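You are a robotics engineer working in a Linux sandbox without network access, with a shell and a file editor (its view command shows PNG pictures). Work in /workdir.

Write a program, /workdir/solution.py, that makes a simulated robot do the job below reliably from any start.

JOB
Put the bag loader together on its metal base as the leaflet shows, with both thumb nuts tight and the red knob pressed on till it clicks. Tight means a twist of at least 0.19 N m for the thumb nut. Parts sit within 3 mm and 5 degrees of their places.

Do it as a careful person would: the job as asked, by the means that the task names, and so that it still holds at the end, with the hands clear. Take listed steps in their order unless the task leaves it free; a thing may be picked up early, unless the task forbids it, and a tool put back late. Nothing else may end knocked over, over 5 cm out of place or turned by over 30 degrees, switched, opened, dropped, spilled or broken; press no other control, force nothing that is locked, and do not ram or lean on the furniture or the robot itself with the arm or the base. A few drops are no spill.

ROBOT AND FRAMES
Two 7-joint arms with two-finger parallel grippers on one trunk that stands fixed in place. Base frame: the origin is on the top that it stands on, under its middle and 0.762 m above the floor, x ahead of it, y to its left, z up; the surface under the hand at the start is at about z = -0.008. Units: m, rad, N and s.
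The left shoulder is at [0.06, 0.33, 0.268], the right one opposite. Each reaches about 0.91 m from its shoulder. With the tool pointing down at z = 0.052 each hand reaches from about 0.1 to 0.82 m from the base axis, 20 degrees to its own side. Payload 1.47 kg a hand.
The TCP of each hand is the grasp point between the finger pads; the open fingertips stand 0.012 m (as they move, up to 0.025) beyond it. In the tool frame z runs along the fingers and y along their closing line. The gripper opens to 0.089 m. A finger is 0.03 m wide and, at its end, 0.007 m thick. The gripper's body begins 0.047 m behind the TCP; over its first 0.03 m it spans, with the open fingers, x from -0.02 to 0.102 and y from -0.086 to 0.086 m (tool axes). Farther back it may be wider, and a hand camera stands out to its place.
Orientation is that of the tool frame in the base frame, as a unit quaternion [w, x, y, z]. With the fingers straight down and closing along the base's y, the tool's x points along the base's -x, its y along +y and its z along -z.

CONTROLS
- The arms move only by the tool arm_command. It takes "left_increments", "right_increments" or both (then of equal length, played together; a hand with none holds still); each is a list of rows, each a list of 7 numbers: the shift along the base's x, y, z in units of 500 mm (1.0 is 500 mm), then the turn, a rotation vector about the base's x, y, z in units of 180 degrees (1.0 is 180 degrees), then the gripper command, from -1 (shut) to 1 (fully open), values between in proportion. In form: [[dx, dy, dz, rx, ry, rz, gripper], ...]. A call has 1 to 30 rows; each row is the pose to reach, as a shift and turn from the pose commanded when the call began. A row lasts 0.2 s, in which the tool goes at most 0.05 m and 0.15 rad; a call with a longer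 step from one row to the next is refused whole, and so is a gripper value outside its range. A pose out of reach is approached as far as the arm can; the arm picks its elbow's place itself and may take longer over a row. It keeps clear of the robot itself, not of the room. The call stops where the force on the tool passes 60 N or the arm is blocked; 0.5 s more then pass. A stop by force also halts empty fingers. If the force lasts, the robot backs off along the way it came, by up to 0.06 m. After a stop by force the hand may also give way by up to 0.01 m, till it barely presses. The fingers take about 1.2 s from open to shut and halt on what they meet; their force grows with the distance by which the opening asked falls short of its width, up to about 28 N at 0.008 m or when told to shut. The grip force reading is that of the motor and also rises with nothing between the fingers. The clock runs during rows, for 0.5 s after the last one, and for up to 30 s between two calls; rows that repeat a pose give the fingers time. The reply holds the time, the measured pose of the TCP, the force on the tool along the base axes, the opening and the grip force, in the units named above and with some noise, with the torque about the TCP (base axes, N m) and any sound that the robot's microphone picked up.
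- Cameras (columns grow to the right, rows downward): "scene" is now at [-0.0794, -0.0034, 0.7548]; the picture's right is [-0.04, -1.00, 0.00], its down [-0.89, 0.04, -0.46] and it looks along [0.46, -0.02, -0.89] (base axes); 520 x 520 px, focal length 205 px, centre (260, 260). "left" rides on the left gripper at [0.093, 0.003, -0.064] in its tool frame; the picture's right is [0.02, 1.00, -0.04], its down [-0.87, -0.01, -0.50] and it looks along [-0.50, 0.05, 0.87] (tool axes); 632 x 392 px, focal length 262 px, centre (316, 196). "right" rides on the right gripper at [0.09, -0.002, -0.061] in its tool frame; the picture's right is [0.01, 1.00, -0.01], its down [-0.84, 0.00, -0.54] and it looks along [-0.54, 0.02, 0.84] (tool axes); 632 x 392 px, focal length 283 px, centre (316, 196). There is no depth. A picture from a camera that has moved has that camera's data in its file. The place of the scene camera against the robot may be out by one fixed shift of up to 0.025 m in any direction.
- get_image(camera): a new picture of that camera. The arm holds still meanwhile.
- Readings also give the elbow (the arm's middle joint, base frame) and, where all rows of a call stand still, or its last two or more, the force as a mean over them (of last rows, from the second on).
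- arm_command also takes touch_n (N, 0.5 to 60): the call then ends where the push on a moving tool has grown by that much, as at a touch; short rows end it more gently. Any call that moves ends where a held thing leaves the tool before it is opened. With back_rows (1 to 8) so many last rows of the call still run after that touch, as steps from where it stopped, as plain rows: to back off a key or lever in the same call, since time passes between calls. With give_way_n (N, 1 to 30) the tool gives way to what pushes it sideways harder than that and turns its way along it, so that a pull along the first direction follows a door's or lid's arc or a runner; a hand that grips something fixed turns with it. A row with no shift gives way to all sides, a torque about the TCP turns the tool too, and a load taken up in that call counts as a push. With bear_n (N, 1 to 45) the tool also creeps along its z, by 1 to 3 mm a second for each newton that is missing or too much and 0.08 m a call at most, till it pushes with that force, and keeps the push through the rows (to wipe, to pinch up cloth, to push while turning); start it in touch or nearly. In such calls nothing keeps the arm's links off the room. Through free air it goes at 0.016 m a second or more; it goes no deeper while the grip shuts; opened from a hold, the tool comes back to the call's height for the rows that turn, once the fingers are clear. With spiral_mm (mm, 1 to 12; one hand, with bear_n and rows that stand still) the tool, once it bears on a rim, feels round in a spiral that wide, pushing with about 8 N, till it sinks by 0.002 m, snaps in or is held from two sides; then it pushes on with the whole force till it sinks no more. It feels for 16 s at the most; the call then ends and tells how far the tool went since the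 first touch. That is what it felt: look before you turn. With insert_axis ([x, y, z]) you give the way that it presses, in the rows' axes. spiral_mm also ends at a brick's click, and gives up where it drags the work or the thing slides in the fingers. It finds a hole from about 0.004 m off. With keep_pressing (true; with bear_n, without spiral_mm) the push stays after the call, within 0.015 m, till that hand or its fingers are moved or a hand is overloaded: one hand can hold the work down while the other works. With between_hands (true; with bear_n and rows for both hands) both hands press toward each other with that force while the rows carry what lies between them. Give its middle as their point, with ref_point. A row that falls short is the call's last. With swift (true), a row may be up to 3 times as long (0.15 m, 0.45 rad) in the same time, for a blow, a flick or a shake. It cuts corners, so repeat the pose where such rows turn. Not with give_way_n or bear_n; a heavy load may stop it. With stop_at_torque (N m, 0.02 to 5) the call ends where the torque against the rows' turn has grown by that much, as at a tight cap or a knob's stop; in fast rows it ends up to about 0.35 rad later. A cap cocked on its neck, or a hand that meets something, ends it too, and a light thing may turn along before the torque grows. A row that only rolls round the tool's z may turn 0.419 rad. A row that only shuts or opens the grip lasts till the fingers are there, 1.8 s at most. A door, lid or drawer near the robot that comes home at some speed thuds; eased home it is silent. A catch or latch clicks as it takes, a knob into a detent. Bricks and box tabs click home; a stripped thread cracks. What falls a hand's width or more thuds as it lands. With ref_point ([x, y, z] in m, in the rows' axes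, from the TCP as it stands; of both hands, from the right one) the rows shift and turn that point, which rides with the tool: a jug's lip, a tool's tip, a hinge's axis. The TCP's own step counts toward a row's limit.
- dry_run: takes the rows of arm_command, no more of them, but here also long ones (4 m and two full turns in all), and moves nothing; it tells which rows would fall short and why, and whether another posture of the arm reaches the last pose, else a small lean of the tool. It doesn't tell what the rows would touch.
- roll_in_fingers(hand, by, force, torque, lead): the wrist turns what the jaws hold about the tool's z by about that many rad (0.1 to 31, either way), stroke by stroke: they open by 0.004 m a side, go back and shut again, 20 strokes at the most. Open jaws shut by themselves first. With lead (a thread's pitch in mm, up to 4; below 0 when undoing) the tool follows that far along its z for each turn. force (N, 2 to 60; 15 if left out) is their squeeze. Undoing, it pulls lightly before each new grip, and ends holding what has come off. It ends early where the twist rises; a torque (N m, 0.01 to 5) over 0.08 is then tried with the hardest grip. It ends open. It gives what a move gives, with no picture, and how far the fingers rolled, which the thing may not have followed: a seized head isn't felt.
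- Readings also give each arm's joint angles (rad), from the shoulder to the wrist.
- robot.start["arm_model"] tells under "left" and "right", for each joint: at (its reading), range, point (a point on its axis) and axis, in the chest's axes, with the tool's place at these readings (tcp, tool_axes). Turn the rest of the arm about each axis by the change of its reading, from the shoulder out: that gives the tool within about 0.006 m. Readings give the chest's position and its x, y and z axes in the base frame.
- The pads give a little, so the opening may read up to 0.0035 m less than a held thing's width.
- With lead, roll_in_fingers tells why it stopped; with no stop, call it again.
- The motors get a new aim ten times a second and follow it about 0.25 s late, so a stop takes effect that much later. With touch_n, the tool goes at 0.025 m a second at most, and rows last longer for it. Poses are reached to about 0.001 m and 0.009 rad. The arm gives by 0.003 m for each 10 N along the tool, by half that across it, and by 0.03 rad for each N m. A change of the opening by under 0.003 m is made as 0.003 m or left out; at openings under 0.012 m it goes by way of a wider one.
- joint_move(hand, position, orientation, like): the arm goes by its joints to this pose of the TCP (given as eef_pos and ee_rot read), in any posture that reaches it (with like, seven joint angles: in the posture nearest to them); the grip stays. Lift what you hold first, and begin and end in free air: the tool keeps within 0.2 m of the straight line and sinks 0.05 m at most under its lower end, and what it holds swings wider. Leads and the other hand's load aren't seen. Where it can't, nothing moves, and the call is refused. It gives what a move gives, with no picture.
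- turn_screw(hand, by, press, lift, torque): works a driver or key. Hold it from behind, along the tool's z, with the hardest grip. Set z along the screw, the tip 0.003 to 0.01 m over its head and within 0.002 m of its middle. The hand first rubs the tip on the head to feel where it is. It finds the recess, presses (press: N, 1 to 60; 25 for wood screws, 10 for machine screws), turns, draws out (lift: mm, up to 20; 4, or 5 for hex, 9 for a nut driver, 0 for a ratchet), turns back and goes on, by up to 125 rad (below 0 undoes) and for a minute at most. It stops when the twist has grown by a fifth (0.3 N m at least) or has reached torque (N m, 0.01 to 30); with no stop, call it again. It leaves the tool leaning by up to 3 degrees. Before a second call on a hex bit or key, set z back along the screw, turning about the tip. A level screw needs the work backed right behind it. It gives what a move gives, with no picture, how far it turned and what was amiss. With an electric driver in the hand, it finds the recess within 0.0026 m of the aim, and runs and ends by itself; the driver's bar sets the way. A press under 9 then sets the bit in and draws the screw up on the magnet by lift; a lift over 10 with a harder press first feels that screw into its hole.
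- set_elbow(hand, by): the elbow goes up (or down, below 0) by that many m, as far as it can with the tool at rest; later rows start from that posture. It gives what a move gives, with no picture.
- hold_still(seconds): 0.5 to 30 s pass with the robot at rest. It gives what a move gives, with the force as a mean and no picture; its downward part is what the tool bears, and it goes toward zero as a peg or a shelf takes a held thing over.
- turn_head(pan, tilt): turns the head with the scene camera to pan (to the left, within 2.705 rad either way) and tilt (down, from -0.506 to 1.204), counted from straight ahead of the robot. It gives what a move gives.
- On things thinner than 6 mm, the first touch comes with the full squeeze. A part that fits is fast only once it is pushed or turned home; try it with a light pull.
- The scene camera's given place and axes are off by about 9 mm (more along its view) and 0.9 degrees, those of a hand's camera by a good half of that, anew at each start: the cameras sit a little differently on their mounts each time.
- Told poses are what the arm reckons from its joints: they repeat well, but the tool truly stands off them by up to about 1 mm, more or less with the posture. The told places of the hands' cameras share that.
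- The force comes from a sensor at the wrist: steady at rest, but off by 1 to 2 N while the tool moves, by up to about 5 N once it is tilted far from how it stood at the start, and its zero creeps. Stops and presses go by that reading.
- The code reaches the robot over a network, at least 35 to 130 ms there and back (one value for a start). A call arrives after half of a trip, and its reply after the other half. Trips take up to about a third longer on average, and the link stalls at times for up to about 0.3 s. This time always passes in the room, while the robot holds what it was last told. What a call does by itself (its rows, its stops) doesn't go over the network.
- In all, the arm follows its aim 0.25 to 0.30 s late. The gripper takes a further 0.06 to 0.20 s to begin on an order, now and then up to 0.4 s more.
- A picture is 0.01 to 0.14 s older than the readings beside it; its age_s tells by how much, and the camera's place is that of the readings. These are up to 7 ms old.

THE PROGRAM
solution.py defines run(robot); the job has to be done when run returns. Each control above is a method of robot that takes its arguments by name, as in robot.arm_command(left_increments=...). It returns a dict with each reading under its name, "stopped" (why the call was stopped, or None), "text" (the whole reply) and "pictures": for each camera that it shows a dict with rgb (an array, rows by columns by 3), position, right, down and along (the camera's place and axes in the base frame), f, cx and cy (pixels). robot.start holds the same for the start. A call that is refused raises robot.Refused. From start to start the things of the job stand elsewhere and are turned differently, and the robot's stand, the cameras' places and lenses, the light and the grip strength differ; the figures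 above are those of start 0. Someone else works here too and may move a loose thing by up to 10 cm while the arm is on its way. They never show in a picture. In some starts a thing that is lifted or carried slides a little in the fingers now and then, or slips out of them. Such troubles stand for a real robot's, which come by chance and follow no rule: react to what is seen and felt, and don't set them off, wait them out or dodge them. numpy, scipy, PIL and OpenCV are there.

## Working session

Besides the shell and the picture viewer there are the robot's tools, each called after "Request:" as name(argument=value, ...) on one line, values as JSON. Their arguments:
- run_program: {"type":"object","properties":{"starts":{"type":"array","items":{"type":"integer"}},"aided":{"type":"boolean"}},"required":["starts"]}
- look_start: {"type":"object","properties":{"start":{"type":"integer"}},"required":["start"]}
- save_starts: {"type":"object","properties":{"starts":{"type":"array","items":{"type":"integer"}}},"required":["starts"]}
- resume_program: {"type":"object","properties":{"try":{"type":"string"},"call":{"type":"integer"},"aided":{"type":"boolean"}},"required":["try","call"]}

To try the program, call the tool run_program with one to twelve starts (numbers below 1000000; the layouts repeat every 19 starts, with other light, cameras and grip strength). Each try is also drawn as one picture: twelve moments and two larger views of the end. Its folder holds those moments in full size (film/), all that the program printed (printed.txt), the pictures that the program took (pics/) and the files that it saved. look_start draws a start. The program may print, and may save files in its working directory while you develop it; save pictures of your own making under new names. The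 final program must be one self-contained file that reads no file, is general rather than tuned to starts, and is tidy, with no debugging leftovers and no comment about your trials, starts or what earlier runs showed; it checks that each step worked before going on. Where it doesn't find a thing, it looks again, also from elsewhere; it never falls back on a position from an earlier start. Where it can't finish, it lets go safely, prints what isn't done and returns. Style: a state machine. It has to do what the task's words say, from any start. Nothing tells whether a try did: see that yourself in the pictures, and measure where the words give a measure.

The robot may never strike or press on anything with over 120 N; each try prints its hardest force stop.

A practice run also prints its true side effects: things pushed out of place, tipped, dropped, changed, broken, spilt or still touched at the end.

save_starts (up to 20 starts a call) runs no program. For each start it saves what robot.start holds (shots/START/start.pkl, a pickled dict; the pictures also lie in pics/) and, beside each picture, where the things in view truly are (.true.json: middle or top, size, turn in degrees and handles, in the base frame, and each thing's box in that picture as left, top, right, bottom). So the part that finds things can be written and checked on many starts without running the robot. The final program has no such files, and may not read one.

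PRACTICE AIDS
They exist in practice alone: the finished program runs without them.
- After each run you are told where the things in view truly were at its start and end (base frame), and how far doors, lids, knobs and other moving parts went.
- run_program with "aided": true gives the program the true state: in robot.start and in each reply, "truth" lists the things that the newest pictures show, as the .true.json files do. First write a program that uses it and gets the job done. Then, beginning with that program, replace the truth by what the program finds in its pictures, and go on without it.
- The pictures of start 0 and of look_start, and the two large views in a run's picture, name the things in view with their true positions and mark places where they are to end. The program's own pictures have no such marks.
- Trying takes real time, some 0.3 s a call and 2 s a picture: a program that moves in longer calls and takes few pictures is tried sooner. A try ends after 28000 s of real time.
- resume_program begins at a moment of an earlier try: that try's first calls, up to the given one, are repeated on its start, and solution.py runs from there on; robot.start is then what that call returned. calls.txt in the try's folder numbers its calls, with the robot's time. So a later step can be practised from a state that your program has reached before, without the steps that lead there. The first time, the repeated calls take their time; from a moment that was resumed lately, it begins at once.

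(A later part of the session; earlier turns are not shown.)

```bash
cd /workdir && sed -n 261,600p src/g_job.py
```

```text
        matches = spot(view, self.scene.kit.shapes["base"], np.array([0.35, 0, 0.03]), 0.45, cell=4 * MM)
        self.scene.base = matches[attempt // 3][1]
        return self.calibrate_hand

    def calibrate_hand(self):
        """Measures one hand's camera against the base, and the base's height by a light touch."""
        scene = self.scene
        hand = next(hand for hand in self.hands if hand not in self.bases)
        self.use(hand)
        hand.command = 1.0
        near, views = scene.base[:3, 3], []
        for heading, height in ((180, 0.2), (260, 0.1), (180, 0.1), (100, 0.1), (10, 0.1)):
            heading = hand.side * (heading - 15 * self.visits(self.recover)) * DEG
            goal = tool_pose(near + height * UP, heading) @ shift(x=-0.01)
            if hand.reaches(goal):
                hand.go(goal)
                views.append(hand.look())
        if len(views) < 3:
            raise Trouble(f"the {hand.name} hand cannot look round the base")
        base, kit, quality = calibrate(views, scene.kit, near)
        if quality < GOOD_FIT:
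            raise Trouble(f"the {hand.name} camera does not show the base")
        hand.grip(0)
        top = frame(hand.aim[:3, :3], apply(base, (17 * kit.mm[0], 0, fingertips(0))))
        hand.go(shift(z=0.06) @ top, shift(z=0.015) @ top, stride=0.01)
        rise = hand.feel(shift(z=-8 * MM) @ top, 3, 1.5 * MM) - 8 * MM + hand.force[2] * 0.1 * MM
        hand.go(shift(z=0.09) @ top)
        if abs(rise) > 6 * MM:
            raise Trouble("the base is not felt where it is seen")
        hand.camera.error[:3] += rise * views[-1].told[2, :3]
        scene.kit = kit
        scene.base = self.bases[hand] = shift(z=rise) @ base
        return self.survey

    def survey(self):
        """Looks over the board and the table round it, each time from another place."""
        scene = self.scene
        hand = min(self.bases, key=lambda hand: (self.counts[hand], hand is not self.hand))
        aside, back, facing = STATIONS[self.counts[hand] % len(STATIONS)]
        self.counts[hand] += 1
        self.use(hand)
        hand.command = 1.0
        over = apply(scene.base, np.array([-20 - hand.side * aside, back, 220]) * MM)
        goal = tool_pose(over, yaw_of(scene.base) + (90 + hand.side * facing) * DEG)
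        if hand.reaches(*self.route(goal)):
            self.travel(goal)
            thorough = self.visits(self.inspect) or self.visits(self.survey) > 2
            scene.update([hand.look()], apply(goal, (-0.08, 0, 0)), 0.33, self.step.kind if thorough else None)
        return self.choose if len(self.bases) == len(self.hands) else self.calibrate_hand

    def choose(self):
        """Chooses the part for this step, and the easiest hand and hold for which there is room."""
        scene, seats = self.scene, self.seats()
        candidates = [seen for seen in scene.loose if seen.kind == self.step.kind]
        if not candidates:
            return self.survey
        part = self.part = max(candidates, key=lambda seen: (
            bool(seen.close), seen.support + 0.2 * (apart(seen.pose, scene.base) < 0.1)))

        def effort(hand, hold):
            tool = part.pose @ hold.tool
            placing = min(hand.strain(scene.base @ seat @ hold.tool) for seat in seats) if len(seats) <= 2 else 0
            change = 0.5 * norm(rotvec(inverse(hand.aim) @ tool)) if hand is part.close else 2 * bool(part.close)
            return hold.cost + hand.strain(tool) + 0.5 * placing + 0.3 * (hand is not self.hand) + change

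        options = list(itertools.product(self.hands, holds(scene.kit, part)))
        queue, refused = sorted((effort(*option), False, k) for k, option in enumerate(options)), []
        while queue and queue[0][0] < 30 and len(refused) < 25:
            cost, weighed, k = heapq.heappop(queue)
            hand, hold = options[k]
            tool = part.pose @ hold.tool
            if any(hand is other and norm(rotvec(inverse(pose) @ tool)) < 5 * DEG for other, pose in refused):
                continue
            if not weighed:
                heapq.heappush(queue, (cost + self.tightness(part, hold), True, k))
                continue
            self.use(hand)
            if hand.reaches(*self.route(tool @ shift(z=-HOVER)), tool):
                self.hold = hold
                return self.pick if part.close is hand else self.inspect
            refused.append((hand, tool))
        scene.loose = [seen for seen in scene.loose if seen is not part]
        if part.close:
            raise Trouble(f"no hand can get at the {self.kind.name}")
        return self.choose

    def inspect(self):
        """Measures the part and its neighbours from nearby."""
        scene, expected = self.scene, self.part.pose

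        def is_near(seen):
            return apart(seen.pose, expected) < 0.04

        self.views = self.look_twice(expected @ self.hold.tool @ shift(z=-HOVER))
        scene.loose = [seen for seen in scene.loose if not is_near(seen)]
        scene.update(self.views, expected[:3, 3], 0.14, self.step.kind)
        scene.loose = [seen._replace(close=self.hand if is_near(seen) else None) for seen in scene.loose
                       if seen.support > GOOD_FIT or not is_near(seen)]
        for seen in scene.loose:
            if seen.close and seen.kind == self.step.kind and self.sits(self.step, seen.pose):
                self.seat = min(self.seats(), key=lambda seat: norm(rotvec(inverse(scene.base @ seat) @ seen.pose)))
                return self.check
        return self.choose

    # ------------------------------------------------------------ states: handling a part

    def pick(self):
        """Takes the part, after a last look that it is still there."""
        hand, scene, hold = self.hand, self.scene, self.hold
        rest = [seen._replace(close=None) for seen in scene.loose if seen is not self.part]
        scene.loose = [*rest, self.part._replace(close=None)]
        tool = self.part.pose @ hold.tool
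        hand.grip(hold.opening)
        self.travel(tool @ shift(z=-HOVER))
        if hand.feel(tool @ shift(z=-0.03), 8) > 3 * MM:
            raise Trouble(f"the hand met something above the {self.kind.name}")
        view = hand.look()
        if fit_pose([view], self.shape, self.part.pose, STILL, 2 * MM, scene.assembly())[1] < FAINT_FIT:
            raise Trouble(f"the {self.kind.name} has moved")
        pose, _ = fit_pose([*self.views, view], self.shape, self.part.pose, STILL, 1 * MM, scene.assembly())
        if hand.feel(pose @ hold.tool, 8) > 3 * MM:
            raise Trouble(f"the fingers met something on the way to the {self.kind.name}")
        hand.grip(0)
        if abs(hand.opening - hold.width) > 4 * MM:
            raise Trouble(f"the fingers missed the {self.kind.name}")
        self.held = inverse(hold.tool)
        self.held[[0, 2], 3] = (inverse(hand.pose) @ pose)[[0, 2], 3]
        free = self.way_out() @ hand.aim
        for goal in (free, shift(z=self.kind.entry * scene.kit.mm[2] + 4 * MM) @ free):
            if not hand.is_at(goal) and all(hand.feel(goal, force) > 3 * MM for force in (8, 10)):
                self.held = None
                raise Trouble(f"the {self.kind.name} is stuck")
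        scene.loose = rest
        for each in self.hands:
            each.clicked = False
        return self.carry

    def carry(self):
        """Brings the part over its seat, if it can be put in the way it is held."""
        hand, held = self.hand, self.held
        tools = [(self.scene.base @ seat @ inverse(held), seat) for seat in self.seats()]
        tools = [(tool, seat) for tool, seat in tools if self.has_room(seat, held, hand.opening)]
        for tool, seat in sorted(tools, key=lambda option: hand.strain(option[0])):
            if hand.reaches(*self.route(tool)):
                self.seat = seat
                self.travel(self.route(tool)[1])
                return self.insert
        return self.set_down

    def set_down(self):
        """Lays the part on a free patch of the board, as upright as the hand can lean, to take it anew."""
        hand, scene, held = self.hand, self.scene, self.held
        skew = np.pi - tilt_of(held)
        lean = min(skew, np.clip(skew - 18 * DEG, 38 * DEG, 58 * DEG))
        others = [*scene.parts(), *scene.assembly(), *scene.leaflet()]
        options = []
        for x, y, yaw in itertools.product((-230, -190, -150, 190, 215), (-60, -10, 40, 90), range(0, 360, 30)):
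            pose = scene.base @ scene.kit.at(x, y, 0) @ turn(z=yaw * DEG)
            pose = nudged(pose, np.r_[0, 0, 0, (lean - skew) * unit(heading_and_lean(pose @ inverse(held))[1])])
            bodies = [(self.shape, pose), gripper_at(pose @ inverse(held), hand.opening)]
            down = shift(z=scene.height(0) - min(shape.extent(place)[0] for shape, place in bodies))
            tool = down @ pose @ inverse(held)
            cramp = max(0, *(0.27 - norm(pose[:2, 3] - each.shoulder) for each in self.hands))
            cost = hand.strain(tool) + 3 * apart(tool, hand.aim) + abs(x) / 100 + 100 * cramp
            options.append((cost, tool, [(shape, down @ place) for shape, place in bodies]))
        options = sorted(options, key=lambda option: option[0])[:120]
        for margin, (_, tool, bodies) in itertools.product((0.035, 0.01), options):
            if all(clearance(*body, others) > margin for body in bodies) and hand.reaches(*self.route(tool)):
                self.travel(shift(z=0.03) @ tool)
                hand.feel(shift(z=-4 * MM) @ tool, 4)
                scene.expect(self.step.kind, tool @ held)
                self.withdraw()
                return self.review if self.visits(self.insert) else self.choose
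        raise Trouble(f"there is no free place for the {self.kind.name}")

    def insert(self):
        """Lines the part up by sight, lowers it by feel and lets go."""
        hand, scene = self.hand, self.scene
        hover = shift(z=self.kind.entry * scene.kit.mm[2] + 4 * MM)
        if not self.measure_load(4 * MM):
            return self.set_down
        goal = hover @ scene.base @ self.seat @ inverse(self.held)
        hand.go(raised(goal, hand.aim[2, 3]), stride=6 * MM)
        if hand.is_at(goal) or hand.feel(goal, 6) < 2 * MM:
            view = self.measure_load(2 * MM)
            if not view:
                return self.set_down
            base = scene.measure_base([view], STILL, [(self.shape, view.tool @ self.held)])
            goal = base @ self.seat @ inverse(self.held)
            hand.feel(hover @ goal, 6)
            if self.lower(goal):
                scene.expect(self.step.kind, base @ self.seat)
                self.withdraw()
                return self.check
        hand.feel(hover @ hand.aim, 10)
        return self.insert if self.visits(self.insert) % 3 else self.set_down

    def check(self):
        """Sees whether the part sits in its place, and goes on to fasten it, or to the next step."""
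        scene, kind, step = self.scene, self.kind, self.step
        if step == KNOB and any(hand.clicked for hand in self.hands):
            self.fastened.add(step)
        guesses = [shift(z=proud * MM) @ scene.base @ self.seat for proud in {0, kind.proud}]
        views = self.look_over(guesses[-1])
        pose, quality = scene.measure(views, self.shape, guesses, scene.assembly())
        scene.base = scene.measure_base(views, NESTED, [(self.shape, pose)])
        if quality < FAINT_FIT or not self.sits(step, pose):
            self.fastened.discard(step)
            raise Trouble(f"the {kind.name} does not sit in its place")
        self.seat = scene.seated(step, pose)
        if step == KNOB:
            scene.done[PUSHER][:2, 3] = self.seat[:2, 3]
        if kind.proud and step not in self.fastened:
            return self.screw if step.kind == "nut" else self.press
        scene.done[step] = self.seat
        scene.loose = [seen for seen in scene.loose if seen.kind != step.kind or apart(seen.pose, pose) > 0.015]
        return self.go_on(views)

    def screw(self):
        """Runs the nut down its stud and tightens it; one that has jammed is backed off first."""
        hand, scene = self.hand, self.scene
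        width = np.ptp(self.shape.pieces[0][:, 1])
        middle = (scene.base @ self.seat)[:3, 3]
        tool = tool_pose(middle + pad_end(width) * UP, heading_and_lean(hand.aim)[0])
        hand.grip(width + 12 * MM)
        self.travel(shift(z=0.04) @ tool)
        if hand.feel(shift(z=3 * MM) @ tool, 8) > 3 * MM:
            raise Trouble("the fingers met something on the way to the thumb nut")
        if self.visits(self.screw) > 1:
            hand.call("roll_in_fingers", hand=hand.name, by=-2.0, torque=0.35)
        for torque in NUT_TORQUES:
            if "torque asked" in hand.call("roll_in_fingers", hand=hand.name, by=8.0, lead=1.0, torque=torque)["text"]:
                self.fastened.add(self.step)
                break
            hand.go(tool)
        self.withdraw()
        return self.check

    def press(self):
        """Presses the knob down with the shut fingertips, harder step by step, till it clicks."""
        hand = self.hand
        top = self.scene.base @ self.seat
        tool = tool_pose(np.r_[top[:2, 3], self.shape.extent(top)[1] + fingertips(0)], heading_and_lean(hand.aim)[0])
        hand.grip(0)
        self.travel(shift(z=0.025) @ tool)
        rest = hand.force
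        if abs(hand.feel(shift(z=-5 * MM) @ tool, 3, 2 * MM) - 7 * MM) > 5 * MM:
            raise Trouble("the knob is not felt where it is seen")
        aims = [hand.aim]
        while not hand.clicked and norm(hand.force - rest) < PRESS_LIMIT and len(aims) < 18:
            # The arm bends aside under load, which would drag the pusher along its slide.
            drift = (hand.pose - tool)[:2, 3] - 0.25 * MM * (hand.force - rest)[:2]
            aims.append(shift(*-drift.clip(-2 * MM, 2 * MM), -2 * MM) @ aims[-1])
            if hand.play([aims[-1]] * 2)["stopped"]:
                break
        hand.play([*aims[::-1], shift(z=5 * MM) @ aims[0]])
        self.withdraw()
        return self.check

    def square(self):
        """Takes the pusher between the jaws where it stands, and slides it to its place."""
        hand, scene = self.hand, self.scene
        shape, pose = scene.body(PUSHER)
        seat, width = scene.base @ scene.kit.seat(PUSHER), np.ptp(shape.pieces[0][:, 1])
        goal = min((tool_pose(seat[:3, 3] + (pad_end(width) - MM) * UP, yaw_of(seat) + half) for half in (0, np.pi)),
                   key=hand.strain)
        tool = shift(*(pose - seat)[:2, 3]) @ goal
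        hand.grip(width + 14 * MM)
        self.travel(shift(z=0.05) @ tool)
        if hand.feel(tool, 8) > 3 * MM:
            raise Trouble("the fingers met something on the way to the pusher block")
        hand.grip(0)
        hand.feel(goal, 8, MM)
        scene.slide(shift(*(hand.pose - goal)[:2, 3]) @ seat)
        self.withdraw()
        return self.review

    # ------------------------------------------------------------ states: troubles and the end

    def recover(self):
        """Gets clear after a trouble, and takes the step up again from what is in the fingers."""
        hand, scene = self.hand, self.scene
        if len(self.bases) < len(self.hands):
            return self.calibrate_hand if self.bases else self.find_base
        if self.held is not None:
            hand.grip(0)
            if hand.opening > 3 * MM:
                hand.feel(self.route(hand.aim)[0], 10)
                return self.carry if self.visits(self.recover) % 2 else self.set_down
            scene.expect(self.step.kind, hand.aim @ self.held)
        self.withdraw()
        return self.review if apart(hand.aim, scene.base) < 0.16 else self.choose

    def review(self):
        """Sees that the parts fitted so far are still in their places."""
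        if not self.scene.done:
            return self.choose
        views = self.look_over(self.scene.base @ shift(x=-0.02, z=0.04))
        self.scene.base = self.scene.measure_base(views, NESTED, [])
        return self.go_on(views)

    def finish(self):
        """Lets go safely, takes the hands clear and tells what is not done."""
        try:
            if self.held is not None and self.hand.opening > 3 * MM:
                self.hand.feel(shift(z=-0.15) @ self.hand.aim, 5)
            if self.hand.command < 1:
                self.withdraw()
            self.hand.park()
        except (Trouble, self.robot.Refused) as trouble:
            print("The hand could not be parked:", trouble)
        missing = [KINDS[step.kind].name for step in STEPS
                   if step not in self.scene.done or step == PUSHER and not self.scene.is_square(closely=False)]
        print("Not done: " + ", ".join(missing) if missing else "The bag loader is put together.")


def run(robot):
    Job(robot).run()
```

```bash
cd /workdir && cat src/c_fit.py src/d_find.py; cat dev/tail.py dev/drop.py dev/xhead.py dev/t24.py dev/sum.py
```

```text
# ---------------------------------------------------------------- pictures

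class Camera:
    """A hand's camera: its told place on the tool, and the measured error of that place."""

    def __init__(self):
        self.mounts = []
        self.mount = np.eye(4)
        self.error = np.zeros(6)

    def note_mount(self, mount):
        self.mounts.append(mount)
        stack = np.array(self.mounts)
        self.mount = frame(Rotation.from_matrix(stack[:, :3, :3]).mean().as_matrix(),
                           np.median(stack[:, :3, 3], axis=0))


class View:
    """A picture, with where its camera and the tool stood."""

    HUES = {"red": (2, 20), "yellow": (48, 18), "blue": (220, 24)}

    def __init__(self, picture, camera=None, opening=FULL_OPENING):
        self.rgb = cv2.GaussianBlur(np.asarray(picture["rgb"], np.float32), (0, 0), 0.6)
        self.focal = picture["f"]
        self.centre = np.array([picture["cx"], picture["cy"]]) - 0.5
        axes = np.array([picture["right"], picture["down"], picture["along"]]).T
        self.told = frame(Rotation.from_matrix(axes).as_matrix(), picture["position"])
        self.camera = camera
        self.opening = opening
        self.paints = {}

    @property
    def pose(self):
        return self.told @ nudge(self.camera.error) if self.camera else self.told

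    @property
    def tool(self):
        return self.told @ inverse(self.camera.mount)

    def fingers(self):
        """The hand's own fingers as a list of (shape, pose)."""
        return [(finger_cover(round(self.opening / MM)), self.tool)] if self.camera else []

    def pixels(self, points):
        """Pixels of points given in the camera's frame."""
        return points[..., :2] / np.maximum(points[..., 2:], 1e-3) * self.focal + self.centre

    def within(self, pixels, border=3):
        rows, columns = self.rgb.shape[:2]
        return ((pixels > border) & (pixels < (columns - 1 - border, rows - 1 - border))).all(axis=-1)

    def paint(self, colour):
        """For each pixel, from 0 to 1, how surely it has this saturated colour."""
        if colour not in self.paints:
            few = self.rgb[::4, ::4].reshape(-1, 3) + 1
            grey = few[(few.min(axis=1) > 0.7 * few.max(axis=1)) & (few.min(axis=1) > 40)]
            cast = unit(grey.sum(axis=0) + 1) * 3 ** 0.5
            hue, saturation, value = cv2.split(cv2.cvtColor(self.rgb / np.float32(cast), cv2.COLOR_RGB2HSV))
            middle, width = self.HUES[colour]
            off = abs((hue - middle + 180) % 360 - 180)
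            self.paints[colour] = (((width - off) / 5).clip(0, 1) * ((saturation - 0.3) / 0.15).clip(0, 1)
                                   * ((saturation * value - 10) / 15).clip(0, 1))
        return self.paints[colour]


def sample(image, pixels, method=cv2.INTER_LINEAR):
    return cv2.remap(image, pixels.astype(np.float32), None, method, borderMode=cv2.BORDER_REPLICATE)


# ---------------------------------------------------------------- fitting shapes to edges

SIDES, HOLES, CREASES = 6, 6, 7


def visible_edges(view, shape, to_camera, cover=()):
    """The shape's edge points that the view shows, with their pixels, outward normals and groups.

    The outline is grouped by the side that it faces; the rims of holes and the creases are groups too.
    """
    eye = inverse(to_camera)[:3, 3]
    sight = unit(eye - shape.points)
    first, second = (sight * shape.first).sum(axis=1), (sight * shape.second).sum(axis=1)
    outline = (first > 0) != (second > 0)
    hole = (shape.first == shape.second).all(axis=1)
    crease = shape.sharp & (np.minimum(first, second) > 0.15) & (hole | (shape.bevel == 0))
    chosen = np.flatnonzero(outline | crease)
    chosen = chosen[view.within(view.pixels(apply(to_camera, shape.points[chosen])))]
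    chosen = chosen[~shape.hides(eye, (shape.points + 2 * MM * hole[:, None] * shape.first)[chosen])]
    for other, pose in cover:
        to_other = inverse(pose) @ view.pose @ to_camera
        chosen = chosen[~other.hides(apply(to_other, eye), apply(to_other, shape.points[chosen]))]
    corner = (shape.first + shape.second)[chosen]
    outward = unit(np.cross(shape.tangents[chosen], sight[chosen]))
    outward *= np.where((outward * corner).sum(axis=1) < 0, -1, 1)[:, None]
    square = abs((shape.first * shape.second).sum(axis=1))[chosen, None] < 0.01
    points = shape.points[chosen] + shape.bevel * square * (outward - corner)
    pixels, ahead, aside = (view.pixels(apply(to_camera, points + 0.1 * MM * step))
                            for step in (0, shape.tangents[chosen], outward))
    normals = unit(ahead - pixels)[:, ::-1] * (1, -1)
    normals *= np.where((normals * (aside - pixels)).sum(axis=1) < 0, -1, 1)[:, None]
    sides = np.round(np.arctan2(*normals.T) * SIDES / (2 * np.pi)).astype(int) % SIDES
    return points, pixels, normals, np.select([outline[chosen], hole[chosen]], [sides, HOLES], CREASES)


def nearest_edges(view, colour, pixels, normals, outline, reach):
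    """For each edge point, the offset (px) of the best picture edge along its normal, and its weight."""
    steps = np.arange(-round(2 * reach) - 4, round(2 * reach) + 5) / 2
    line = pixels[:, None] + normals[:, None] * steps[:, None]
    along = normals[:, None, ::-1] * (1, -1)
    profile = sum(sample(view.rgb, line + k * along, cv2.INTER_CUBIC) for k in (-1.5, -0.5, 0.5, 1.5)) / 4
    slope = norm(profile[:, 4:-2] - profile[:, 2:-4])
    before, peak, after = slope[:, :-2], slope[:, 1:-1], slope[:, 2:]
    faint = 1.5 + profile[:, 4:-4].mean(axis=2) / 30
    steps = steps[4:-4]
    if colour in View.HUES:
        paint = sample(view.paint(colour), line)
        apt = 0.1 + 0.9 * (1.5 * (paint[:, :-8] - paint[:, 8:])).clip(0, 1)
    else:
        brighter = (profile[:, 2:-6] - profile[:, 6:-2]).sum(axis=2) > 0
        apt = np.where(brighter == (colour == "white"), 1.0, 0.5)
    apt = np.where(outline[:, None], apt, 1.0)
    merit = ((peak > before) & (peak >= after)) * apt * peak / (peak + 3 * faint)
    merit *= np.exp(-(steps / reach) ** 2)
    best = np.arange(len(pixels)), merit.argmax(axis=1)
    before, peak, after = before[best], peak[best], after[best]
    offsets = steps[best[1]] + 0.25 * ((after - before) / np.maximum(2 * peak - before - after, 1e-6)).clip(-2, 2)
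    weights = (merit[best] > 0) * peak ** 2 / (peak ** 2 + faint[best] ** 2)
    return offsets, weights * np.minimum(1, 0.3 + 1.4 * apt[best])


def support(evidence):
    """How well the tracks' edge points lie on picture edges, from 0 to 1. A short side counts like a long one."""
    total, weight = 0.2, 1.0
    for agreement, groups in evidence:
        shares = ([1] * SIDES + [2, 0.5]) / (np.bincount(groups, minlength=CREASES + 1) + 3)
        total, weight = total + agreement @ shares[groups], weight + shares[groups].sum()
    return total / weight


def fit_edges(tracks, spread, reach, start=None):
    """Finds the unknowns with which the shapes' edges meet the pictures' edges, from up to reach px off.

    A track is (view, shape, place, cover): place(unknowns) takes the shape into the camera's frame,
    and cover lists what may hide it. spread is how far from zero each unknown is expected.
    Gives the unknowns and each track's evidence: how well each edge point agrees, and its group.
    """
    spread = np.asarray(spread, float)
    unknowns = np.zeros(len(spread)) if start is None else np.array(start, float)
    probes = 1e-6 * np.eye(len(spread))
    involved = [[k for k, probe in enumerate(probes) if (place(unknowns + probe) != place(unknowns)).any()]
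                for _, _, place, _ in tracks]
    for reach in [*np.geomspace(reach, 1.5, 2 + int(2.5 * np.log(reach / 1.5))), 1.5]:
        blocks, groups = [], []
        for (view, shape, place, cover), columns in zip(tracks, involved):
            points, pixels, normals, group = visible_edges(view, shape, place(unknowns), cover)
            block = np.zeros((len(points), len(spread) + 2))
            if len(points):
                block[:, -2], block[:, -1] = nearest_edges(view, shape.colour, pixels, normals, group < SIDES, reach)
            for k in columns:
                moved = view.pixels(apply(place(unknowns + probes[k]), points))
                block[:, k] = ((moved - pixels) * normals).sum(axis=1) * 1e6
            blocks.append(block)
            groups.append(group)
        stack = np.vstack(blocks)
        jacobian, offsets, weights = stack[:, :-2], stack[:, -2], stack[:, -1]
        step = np.zeros(len(spread))
        for slack in max(0.3, 0.2 * reach) * np.array([2.5, 1.5, 1, 1, 1]):
            trust = weights / (slack ** 2 + (jacobian @ step - offsets) ** 2) / 6
            step = np.linalg.solve((jacobian.T * trust) @ jacobian + np.diag(spread ** -2),
                                   jacobian.T @ (trust * offsets) - unknowns / spread ** 2)
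        unknowns = unknowns + step
    agreements = [block[:, -1] * np.exp(-(block[:, :-2] @ step - block[:, -2]) ** 2) for block in blocks]
    return unknowns, list(zip(agreements, groups))


def fit_pose(views, shape, pose, spread, error, cover=(), axes=np.eye(4), riders=()):
    """Refines a pose that may be off by error (m). Gives the pose and its mean support in the views.

    spread is how far it is expected to shift along (mm) and to turn about (degrees) each of the axes.
    cover and riders are lists of (shape, pose): what may hide the shape, and what moves with it.
    """
    pivot, bodies = frame(axes[:3, :3], pose[:3, 3]), [(shape, pose), *riders]

    def track(view, body):
        start, rest = inverse(view.pose) @ pivot, inverse(pivot) @ body[1]
        others = [other for other in bodies if other is not body]
        return view, body[0], lambda six: start @ nudge(six) @ rest, [*cover, *others, *view.fingers()]

    tracks = [track(view, body) for view in views for body in bodies]
    reach = max(2, *(error * view.focal / max(0.06, norm(view.pose[:3, 3] - pose[:3, 3])) for view in views))
    six, evidence = fit_edges(tracks, np.multiply(spread, [MM] * 3 + [DEG] * 3), reach)
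    return pivot @ nudge(six) @ inverse(pivot) @ pose, support(evidence)


# ---------------------------------------------------------------- finding things

def spot(view, shape, centre, radius, cover=(), cell=2 * MM, count=4, stance=np.eye(4)):
    """Searches the level plane round centre for the shape's outline and colour.

    Gives the best matches as (score, pose).
    """
    ticks = np.arange(-radius, radius, cell)
    ground = np.stack(np.broadcast_arrays(ticks[None], ticks[:, None], 0.0), axis=-1) + centre
    pixels = view.pixels(apply(inverse(view.pose), ground))
    coarse = ground[1::3, 1::3]
    hidden = np.zeros(coarse.shape[:2], bool)
    for other, pose in [*cover, *view.fingers()]:
        eye, points = (apply(inverse(pose), p) for p in (view.pose[:3, 3], coarse.reshape(-1, 3)))
        hidden |= other.hides(eye, points).reshape(hidden.shape)
    hidden = cv2.resize(hidden.astype(np.float32), ground.shape[:2]) > 0.1
    shown = view.within(pixels) & ~hidden
    if shown.sum() < 100:
        return []
    top = sample(view.rgb, pixels)
    level = np.log(top + 25)
    warmth = cv2.GaussianBlur(2 * level[..., 0] - level[..., 1] - level[..., 2], (0, 0), 1)
    dx, dy = (cv2.Sobel(np.dstack([level, 1.5 * warmth]), -1, *order) / 8 for order in ((1, 0), (0, 1)))
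    strength = (dx ** 2 + dy ** 2).sum(axis=2)
    strength += 0.02 ** 2 + 3 * np.percentile(strength[shown], 40)
    dark = np.percentile(top[shown].mean(axis=1), 30)
    if shape.colour == "white":
        paint = (top.min(axis=2) / dark - 1.1).clip(0, 0.6) / 0.6
    elif shape.colour == "black":
        board = np.percentile(warmth[shown & (top.mean(axis=2) < 1.3 * dark)], 30)
        paint = (1.6 - top.max(axis=2) / dark).clip(0, 0.7) / 0.7 * (0.3 + (warmth - board) / 0.12).clip(0, 1)
    else:
        paint = sample(view.paint(shape.colour), pixels)
    layers = [(dx ** 2 - dy ** 2).sum(axis=2) / strength, 2 * (dx * dy).sum(axis=2) / strength, paint]
    layers = [cv2.GaussianBlur(np.float32(layer * shown), (0, 0), 0.7) for layer in layers]

    corners = apply(stance, np.vstack(shape.pieces))[:, :2] / cell
    sides = ConvexHull(corners).equations
    size = int(norm(corners).max()) + 6
    patch = np.stack(np.meshgrid(*[np.arange(-size, size + 1)] * 2), axis=-1)
    is_round = np.ptp(sides[:, 2]) < 0.5
    span = np.pi if (-corners @ sides[:, :2].T + sides[:, 2]).max() < 0.5 else 2 * np.pi
    yaws = [0.0] if is_round else np.arange(0, span, 2.5 / size)
    scores = []
    for yaw in yaws:
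        normals = sides[:, :2] @ turn(z=yaw)[:2, :2].T
        gaps = patch @ normals.T + sides[:, 2]
        gap, (nx, ny) = gaps.max(axis=2), np.moveaxis(normals[gaps.argmax(axis=2)], 2, 0)
        edge, inside, around = (1 - abs(gap)).clip(0), gap < 0, (gap > 1) & (gap < 5)
        kernels = [(nx ** 2 - ny ** 2) * edge / edge.sum(), 2 * nx * ny * edge / edge.sum(),
                   inside / inside.sum() - around / around.sum()]
        scores.append(sum(cv2.filter2D(layer, -1, kernel, borderType=cv2.BORDER_CONSTANT)
                          for layer, kernel in zip(layers, kernels)) / 2)
    score, best_yaw = np.max(scores, axis=0), np.argmax(scores, axis=0)
    matches = []
    for _ in range(count):
        peak = np.unravel_index(score.argmax(), score.shape)
        matches.append((score[peak], frame(pos=ground[peak]) @ turn(z=yaws[best_yaw[peak]]) @ stance))
        score[shape.distance(apply(inverse(matches[-1][1]), ground.reshape(-1, 3))).reshape(score.shape) < 7 * MM] = 0
    return matches


# ---------------------------------------------------------------- calibrating a hand's camera

def finger_outlines():
    """The straight edges of each fully open finger, as the hand's camera sees them (tool frame)."""
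    half = FULL_OPENING / MM / 2
    edges = [((-15, half, -20), (-15, half, 8), (-1, 0, 0), (0, -1, 0)),
             ((-12, half, 11.3), (11, half, 11.3), (0, 0, 1), (0, -1, 0)),
             ((16, half + 2, 9.9), (16, half + 5.5, 9.9), (0, 0, 1), (1, 0, 0)),
             ((16, half + 6.5, -3), (16, half + 6.5, 8), (0, 1, 0), (1, 0, 0))]
    return [Shape([], [np.array(edge) * (1, side, 1) * [[MM], [MM], [1], [1]] for edge in edges],
                  "black", spacing=0.5 * MM) for side in (1, -1)]


def find_fingers(blend):
    """The shift of the camera that brings the fingers' outlines onto the dark fingers in the picture."""
    to_camera = inverse(blend.camera.mount)
    edges = [visible_edges(blend, shape, to_camera) for shape in finger_outlines()]
    points, normals = (np.vstack([edge[k] for edge in edges])[::4] for k in (0, 2))
    across, along = np.arange(-18, 18.1, 1.5), np.arange(-30, 30.1, 2)
    shifts = box(across, across, along) * MM
    pixels = blend.pixels(apply(to_camera, points) - shifts[:, None])
    level = np.log(blend.rgb.mean(axis=2) + 10)
    contrast = (sample(level, pixels + 3 * normals) - sample(level, pixels - 3 * normals)).clip(-0.5, 0.5)
    return shifts[(contrast * blend.within(pixels)).sum(axis=1).argmax()]


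def calibrate(views, kit, near):
    """Measures a camera's error, the base's pose and the kit's scale from views all round the base.

    Gives the base's pose, the kit, and the lesser of the base's and the fingers' support.
    """
    camera, base = views[0].camera, kit.shapes["base"]
    blend = copy.copy(views[0])
    blend.rgb = np.mean([view.rgb for view in views], axis=0)
    camera.error = np.r_[find_fingers(blend), 0, 0, 0]
    # Unknowns: camera error, base shift and turn, two scales, finger spread, then each view's arm error.
    spread = np.r_[[0.01] * 10, 0.06, 0.1, 0.2 * MM, ([0.4 * MM] * 3 + [0.0012] * 3) * len(views)]
    fingers = [(blend, shape, lambda u, side=side: inverse(camera.mount @ nudge(u[:6])) @ shift(y=side * u[12]), [])
               for shape, side in zip(finger_outlines(), (1, -1))]

    def attempt(guess, start, reach):
        def pose(u):
            return nudged(guess, np.r_[u[6:9], 0, 0, u[9]])

        def place(u, k):
            eye = views[k].told @ nudge(u[:6]) @ nudge(u[13 + 6 * k:19 + 6 * k])
            return inverse(eye) @ pose(u) @ np.diag([1 + u[10], 1 + u[10], 1 + u[11], 1])

        tracks = [(view, base, functools.partial(place, k=k), view.fingers()) for k, view in enumerate(views)]
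        unknowns, evidence = fit_edges(tracks + fingers, spread, reach, start)
        return support(evidence[:-2]), support(evidence[-2:]), pose(unknowns), unknowns

    start = np.r_[camera.error, np.zeros(len(spread) - 6)]
    guesses = [spot(views[0], base, near + rise * UP, 0.14, cell=3 * MM, count=1)[0][1] for rise in (-0.01, 0, 0.01)]
    _, _, rough, start = max((attempt(guess, start, 14) for guess in guesses), key=lambda a: a[0])
    start[6:10] = 0
    results = []
    for half_turn, stretch in itertools.product((0, np.pi), (-0.1, 0, 0.1)):
        start[11] = stretch
        results.append(attempt(rough @ turn(z=half_turn), start, 5))
    on_base, on_fingers, pose, unknowns = max(results, key=lambda a: a[0])
    camera.error = unknowns[:6]
    return pose, Kit(kit.across * (1 + unknowns[10]), kit.height * (1 + unknowns[11])), min(on_base, on_fingers)


# ======== development wrapper (not part of the final program)
import pickle as _pk, time as _tm, traceback as _tb, glob as _gl, re as _re, os as _os
np.set_printoptions(precision=2, suppress=True, linewidth=200)
_LOG = open('log.txt', 'w'); _N = [0]; _REC = []; _FITS = []
def _log(*a): print(*a, file=_LOG, flush=True)
import builtins as _bi
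def print(*a, **k):
    if k.get('file'): return _bi.print(*a, **k)
    _log('>>', *a)
    if str(a[0]).startswith(('Not done', 'The bag', 'CRASH')): _bi.print(*a)
_STD = _re.compile(r'^(time|left_|right_|chest|head pan|(left|right) joints allow|taken|stops so far)')
def _loadrec(d):
    rec = _pk.load(open(d + '/rec.pkl', 'rb')); files = sorted(f for f in _gl.glob(d + '/pics/*.png') if '/000_' not in f)
    files.sort(key=lambda f: int(_os.path.basename(f).split('_')[0]))
    for name, kw, r in rec:
        if name == 'get_image' and isinstance(r, dict):
            r['pictures'][kw['camera']]['rgb'] = cv2.imread(files.pop(0))[..., ::-1]
    return rec
def _strip(r):
    r = dict(r); r['pictures'] = {c: {k: v for k, v in p.items() if k != 'rgb'} for c, p in (r.get('pictures') or {}).items()}; return r
class _Proxy:
    def __init__(s, robot, replay=None, upto=0):
        s._r = robot; s.Refused = robot.Refused; s._q = []
        if replay:
            rec = _loadrec(replay); s.start = rec[0][2]; s._q = rec[1:upto + 1]
        else: s.start = robot.start
        _REC.append(('start', {}, _strip(s.start)))
    def __getattr__(s, name):
        def f(**kw):
            _N[0] += 1
            try:
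                if s._q:
                    n, _, r = s._q.pop(0); assert n == name, ('replay differs', _N[0], n, name)
                    if not isinstance(r, dict): raise s.Refused(r)
                else: r = getattr(s._r, name)(**kw)
            except s.Refused as e:
                _REC.append((name, kw, str(e))); _log(_N[0], name, 'REFUSED', e); raise
            _REC.append((name, kw, _strip(r)))
            h = kw.get('hand') or ('left' if 'left_increments' in kw else 'right')
            extra = ' | '.join(l for l in r['text'].split('\n') if not _STD.match(l))
            opt = {k: (round(v, 2) if isinstance(v, float) else v) for k, v in kw.items() if not k.endswith('increments') and k not in ('hand', 'position', 'orientation', 'like')}
            if name == 'get_image': _log(_N[0], 'img', kw['camera'])
            elif name == 'dry_run': _log(_N[0], 'dry', h[0], 'ok' if 'every row' in extra else extra[:200])
            else:
                rows = kw.get(h + '_increments'); d = ''
                if rows: d = 'n%d d%s' % (len(rows), (np.array(rows[-1][:3]) * 500).round(1))
                _log(_N[0], 't%.0f' % r['time'], '' if name == 'arm_command' else name, h[0], d, opt or '', 'p', (np.array(r[h + '_eef_pos']) * 1000).round(1), 'F', r[h + '_wrist_force'], 'w%.1f' % (r[h + '_gripper_width'] * 1000), 'g%.0f' % r[h + '_grasp_force'], 'q7 %.1f' % r[h + '_joint angles'][6], extra)
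            return r
        return f
def _six(D): return np.r_[D[:3, 3] * 1000, rotvec(D) / DEG]
def _pp(P): return '%s yaw %.1f tilt %.1f' % ((P[:3, 3] * 1000).round(1), yaw_of(P) / DEG, tilt_of(P) / DEG)
_QUIET = [0]; _JOB = []; _ST = ['']; _EP = []
_v0 = View.__init__
def _v1(s, *a, **k): _v0(s, *a, **k); s.n = _N[0]
View.__init__ = _v1
def _kind(shape):
    return next((k for k, v in _JOB[0].scene.kit.shapes.items() if v is shape), '?') if _JOB else '?'
def _keep(v, kind, P, q): _FITS.append(dict(n=v.n, kind=kind, pose=P, q=q, cam=v.pose, tool=v.tool if v.camera else None, opening=v.opening, s=(_JOB[0].scene.kit.across, _JOB[0].scene.kit.height)))
_fp = fit_pose
def fit_pose(views, shape, pose, *a, **k):
    P, q = _fp(views, shape, pose, *a, **k)
    if not _QUIET[0]:
        _log('   fit', _kind(shape), 'q%.2f' % q, _pp(P), 'd', np.r_[(P[:3, 3] - pose[:3, 3]) * 1000, rotvec(P @ inverse(pose)) / DEG]); _keep(views[-1], _kind(shape), P, q)
    return P, q
_cal = calibrate
def calibrate(views, *a):
    P, kit, q = _cal(views, *a); _log('   CAL', views[0].camera.error * 1000, _pp(P), '%.4f %.4f q%.2f' % (kit.across, kit.height, q)); return P, kit, q
_OWNER = next(c for c in list(globals().values()) if isinstance(c, type) and 'sightings' in vars(c))
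_sg = _OWNER.sightings
def _sg1(s, view, kind, *a, **k):
    _QUIET[0] += 1
    try: out = _sg(s, view, kind, *a, **k)
    finally: _QUIET[0] -= 1
    if out: _log('   see', kind, '; '.join('q%.2f %s' % (x.support, _pp(x.pose)) for x in out))
    for x in out:
        for v in view: _keep(v, kind, x.pose, x.support)
    return out
_OWNER.sightings = _sg1
_up = Scene.update
def _up1(s, views, centre, radius, wanted):
    c = views[0].camera
    _EP.append(dict(state=_ST[0], ns=[v.n for v in views], opening=views[0].opening, mount=c.mount.copy(), error=c.error.copy(), s=(s.kit.across, s.kit.height), base=s.base.copy(), done={STEPS.index(k): v.copy() for k, v in s.done.items()}, centre=centre, radius=radius, wanted=wanted))
    return _up(s, views, centre, radius, wanted)
Scene.update = _up1
_si = Scene.sits
def _si1(s, step, pose, *a):
    ok = _si(s, step, pose, *a); P = inverse(s.base) @ pose; e = (P - s.kit.seat(step))[:3, 3] * 1000
    if norm(e) < 15 and (abs(e[2]) > 1e-6 or not ok): _log('>> sits', STEPS.index(step), ok, e.round(1), 'tilt %.1f yaw %.1f' % (tilt_of(P) / DEG, (yaw_of(P) / DEG + 45) % 90 - 45))
    return ok
Scene.sits = _si1
_pl = Hand.play
def _pl1(s, poses, **o):
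    r = _pl(s, poses, **o)
    if s.aim is poses[-1]: _REC[-1][2]['lag'] = (s.pose - s.aim)[:3, 3]
    return r
Hand.play = _pl1
def _wrap(name):
    f = getattr(Job, name)
    def g(s, *a):
        _ST[0] = name; _log('==', name, STEPS.index(s.step) if s.step else 8, 'cpu %.0f' % _tm.process_time()); return f(s, *a)
    g.__name__ = name; setattr(Job, name, g)
for _n in _STATES: _wrap(_n)
def _judge(robot, job):
    T = robot.get_image(camera='scene')['truth']; B = [t for t in T if t['name'] == 'loader base'] or [t for r in _REC if isinstance(r[2], dict) for t in r[2].get('truth', []) if t['name'] == 'loader base'][-1:]
    b = B[0]; kit = job.scene.kit; sz = b['size'][2] / 0.068; s = b['size'][0] / 0.12
    P = frame(pos=(*b['centre'][:2], b['foot_top_z'][0] + 0.03 * sz)) @ turn(z=b['yaw'] * DEG); out = []
    for st in STEPS:
        name = {'knob': 'pusher knob'}.get(st.kind, KINDS[st.kind].name); want = np.array(st.seat) * (s, s, sz)
        C = [(apply(inverse(P), (*t['centre'][:2], t['foot_top_z'][0] + 0.006 * sz if st.kind == 'pusher' else t['centre'][2])) * 1000 - want, t) for t in T if t['name'] == name]
        if not C: out.append('?'); continue
        e, t = min(C, key=lambda c: norm(c[0])); dy = 0 if KINDS[st.kind].symmetry > 2 else abs((t['yaw'] - b['yaw'] + 45) % 90 - 45)
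        out.append('%.0f' % norm(e) + ('!%s' % e.round(0) if norm(e) > 2.4 else '') + ('!a%.0f' % max(dy, t['tilt']) if max(dy, t['tilt']) > 2.5 else ''))
    _log('>> JUDGE', ' '.join(out))
def run(robot):
    job = Job(_Proxy(robot, *_REPLAY)); _JOB.append(job)
    if '_hook' in globals(): _hook(job)
    try:
        job.run()
        if 'truth' in robot.start: _judge(robot, job)
    except Exception:
        _log(_tb.format_exc()); print('CRASH', _tb.format_exc()[-300:])
    finally:
        _pk.dump(_REC, open('rec.pkl', 'wb')); _pk.dump(_FITS, open('fits.pkl', 'wb')); _pk.dump(_EP, open('eps.pkl', 'wb'))

def _hook(job):
    """Lets each part fall once (sometimes twice) at a random place on its way."""
    rng = np.random.default_rng(int(1e4 * abs(sum(job.robot.start['left_eef_pos']))) + SEED)
    left = {}; play = Hand.play
    def f(s, poses, **o):
        if job.held is None or _ST[0] not in ('carry', 'insert') or 'spiral_mm' in o or STEPS.index(job.step) not in DROPS: return play(s, poses, **o)
        if job.step not in left:
            goal = job.scene.base @ job.seat @ inverse(job.held); top = job.route(goal)[1][2, 3]
            down = top - goal[2, 3] - job.kind.entry * MM; total = top - s.aim[2, 3] + apart(goal, s.aim) + down
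            left[job.step] = max(0.005, total - rng.uniform(0.4 * down, down + NEAR))
        here = s.aim
        for k, p in enumerate(poses):
            d = norm((p - here)[:3, 3]); left[job.step] -= d
            if left[job.step] < 0:
                at = shift(*(p - here)[:3, 3] * left[job.step] / d) @ p; left[job.step] = 9e9
                play(s, poses[:k] + [at]); s.command = 2 * (s.opening + 0.025) / FULL_OPENING - 1; play(s, [at] * 2); s.command = -1.0
                _log('>> INJECT', job.step.kind, (apply(inverse(job.scene.base), (at @ job.held)[:3, 3]) * 1000).round())
                r = dict(play(s, [shift(z=0.01) @ at] * 6)); r['stopped'] = 'the held thing left the tool (injected)'; return r
            here = p
        return play(s, poses, **o)
    Hand.play = f
SEED = 0; NEAR = 0.16; DROPS = range(1, 8)

import re, pickle
def show(h,r,tag=''):
    ex=' | '.join(l for l in r['text'].split('\n') if not re.match(r'^(time|left_|right_|chest|head pan|(left|right) joints allow|taken)',l))
    print(tag,(h.pose[:3,3]*1000).round(1),'tilt%.1f yaw%.1f w%.1f'%(180-tilt_of(h.pose)/DEG,yaw_of(h.pose)/DEG,h.opening/MM),h.force,ex[:250])
    return r
def hand(robot,name):
    robot.start['arm_model']=pickle.load(open('/workdir/shots/14/start.pkl','rb'))['arm_model']
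    return Hand(robot,name,dict(robot.start))
import pickle,glob,sys,os,numpy as np
np.set_printoptions(precision=2,suppress=True,linewidth=170)
if len(sys.argv)>2:
    rec=pickle.load(open('/workdir/runs/'+sys.argv[1]+'/rec.pkl','rb')); h=sys.argv[2]
    for n,(name,kw,r) in enumerate(rec):
        if int(sys.argv[3])<=n<=int(sys.argv[4]) and isinstance(r,dict) and 'time' in r and name!='dry_run' and (n==0 or h+'_increments' in kw or kw.get('hand')==h): print(n,np.array(r[h+'_eef_pos']),'elb',np.array(r[h+'_elbow']),np.array(r[h+'_joint angles']),(r.get('stopped') or '')[:60])
else:
  for d in sorted(glob.glob('/workdir/runs/'+sys.argv[1]+'*')):
    rec=pickle.load(open(d+'/rec.pkl','rb')); s=os.path.basename(d)
    for h,sg in(('left',1),('right',-1)):
        R=[(n,r) for n,(name,kw,r) in enumerate(rec) if isinstance(r,dict) and 'time' in r and name!='dry_run']
        E=np.array([r[h+'_elbow'] for n,r in R]); k=(sg*E[:,1]).argmax(); s+=' | %s n%d %s minx %.2f minz %.2f'%(h[0],R[k][0],E[k],E[:,0].min(),E[:,2].min())
    print(s)
# sum.py prefix... : compact summary of runs
import sys,glob,re,os
AB=dict(find_base='F',calibrate_hand='C',survey='S',choose='',inspect='i',pick='p',carry='c',set_down='D',insert='n',release='',check='k',screw='W',press='P',recover='R',finish='END',shove='H',review='V',unscrew='U',square='Q')
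for pre in sys.argv[1:]:
    if pre.startswith('-'): continue
    for d in sorted(glob.glob('/workdir/runs/'+pre+'*')):
        if not os.path.exists(d+'/log.txt'): continue
        L=open(d+'/log.txt').read().split('\n'); seq=''; last=None; n=0; tr=[]; cpu=0
        for l in L:
            m=re.match(r'(\d+) ',l)
            if m: n=int(m[1])
            if l.startswith('=='):
                w=l.split(); cpu=w[4]
                if w[2]!=last: seq+=' '+w[2]; last=w[2]
                seq+=AB.get(w[1],w[1])
            if l.startswith(('>> Trouble','>> Not','>> CRASH','>> The hand')):
                t=re.sub(r'stopped in row \d+ \((l|r)\w+ hand\): |; the commanded.*|Trouble: |>> |the ','',l); t=t.replace('held thing left tool','DROP').replace('DROP (injected)','inj')[:44]
                if not t.startswith('Not done') and not any(x.endswith(t) and len(t)>5 for x in tr[-3:]): tr.append('%d:%s'%(n,t))
            if l.startswith('>> JUDGE'): tr.append(l[3:])
        print(os.path.basename(d),'n%d cpu%s'%(n,cpu),seq,'|','; '.join(tr))
```

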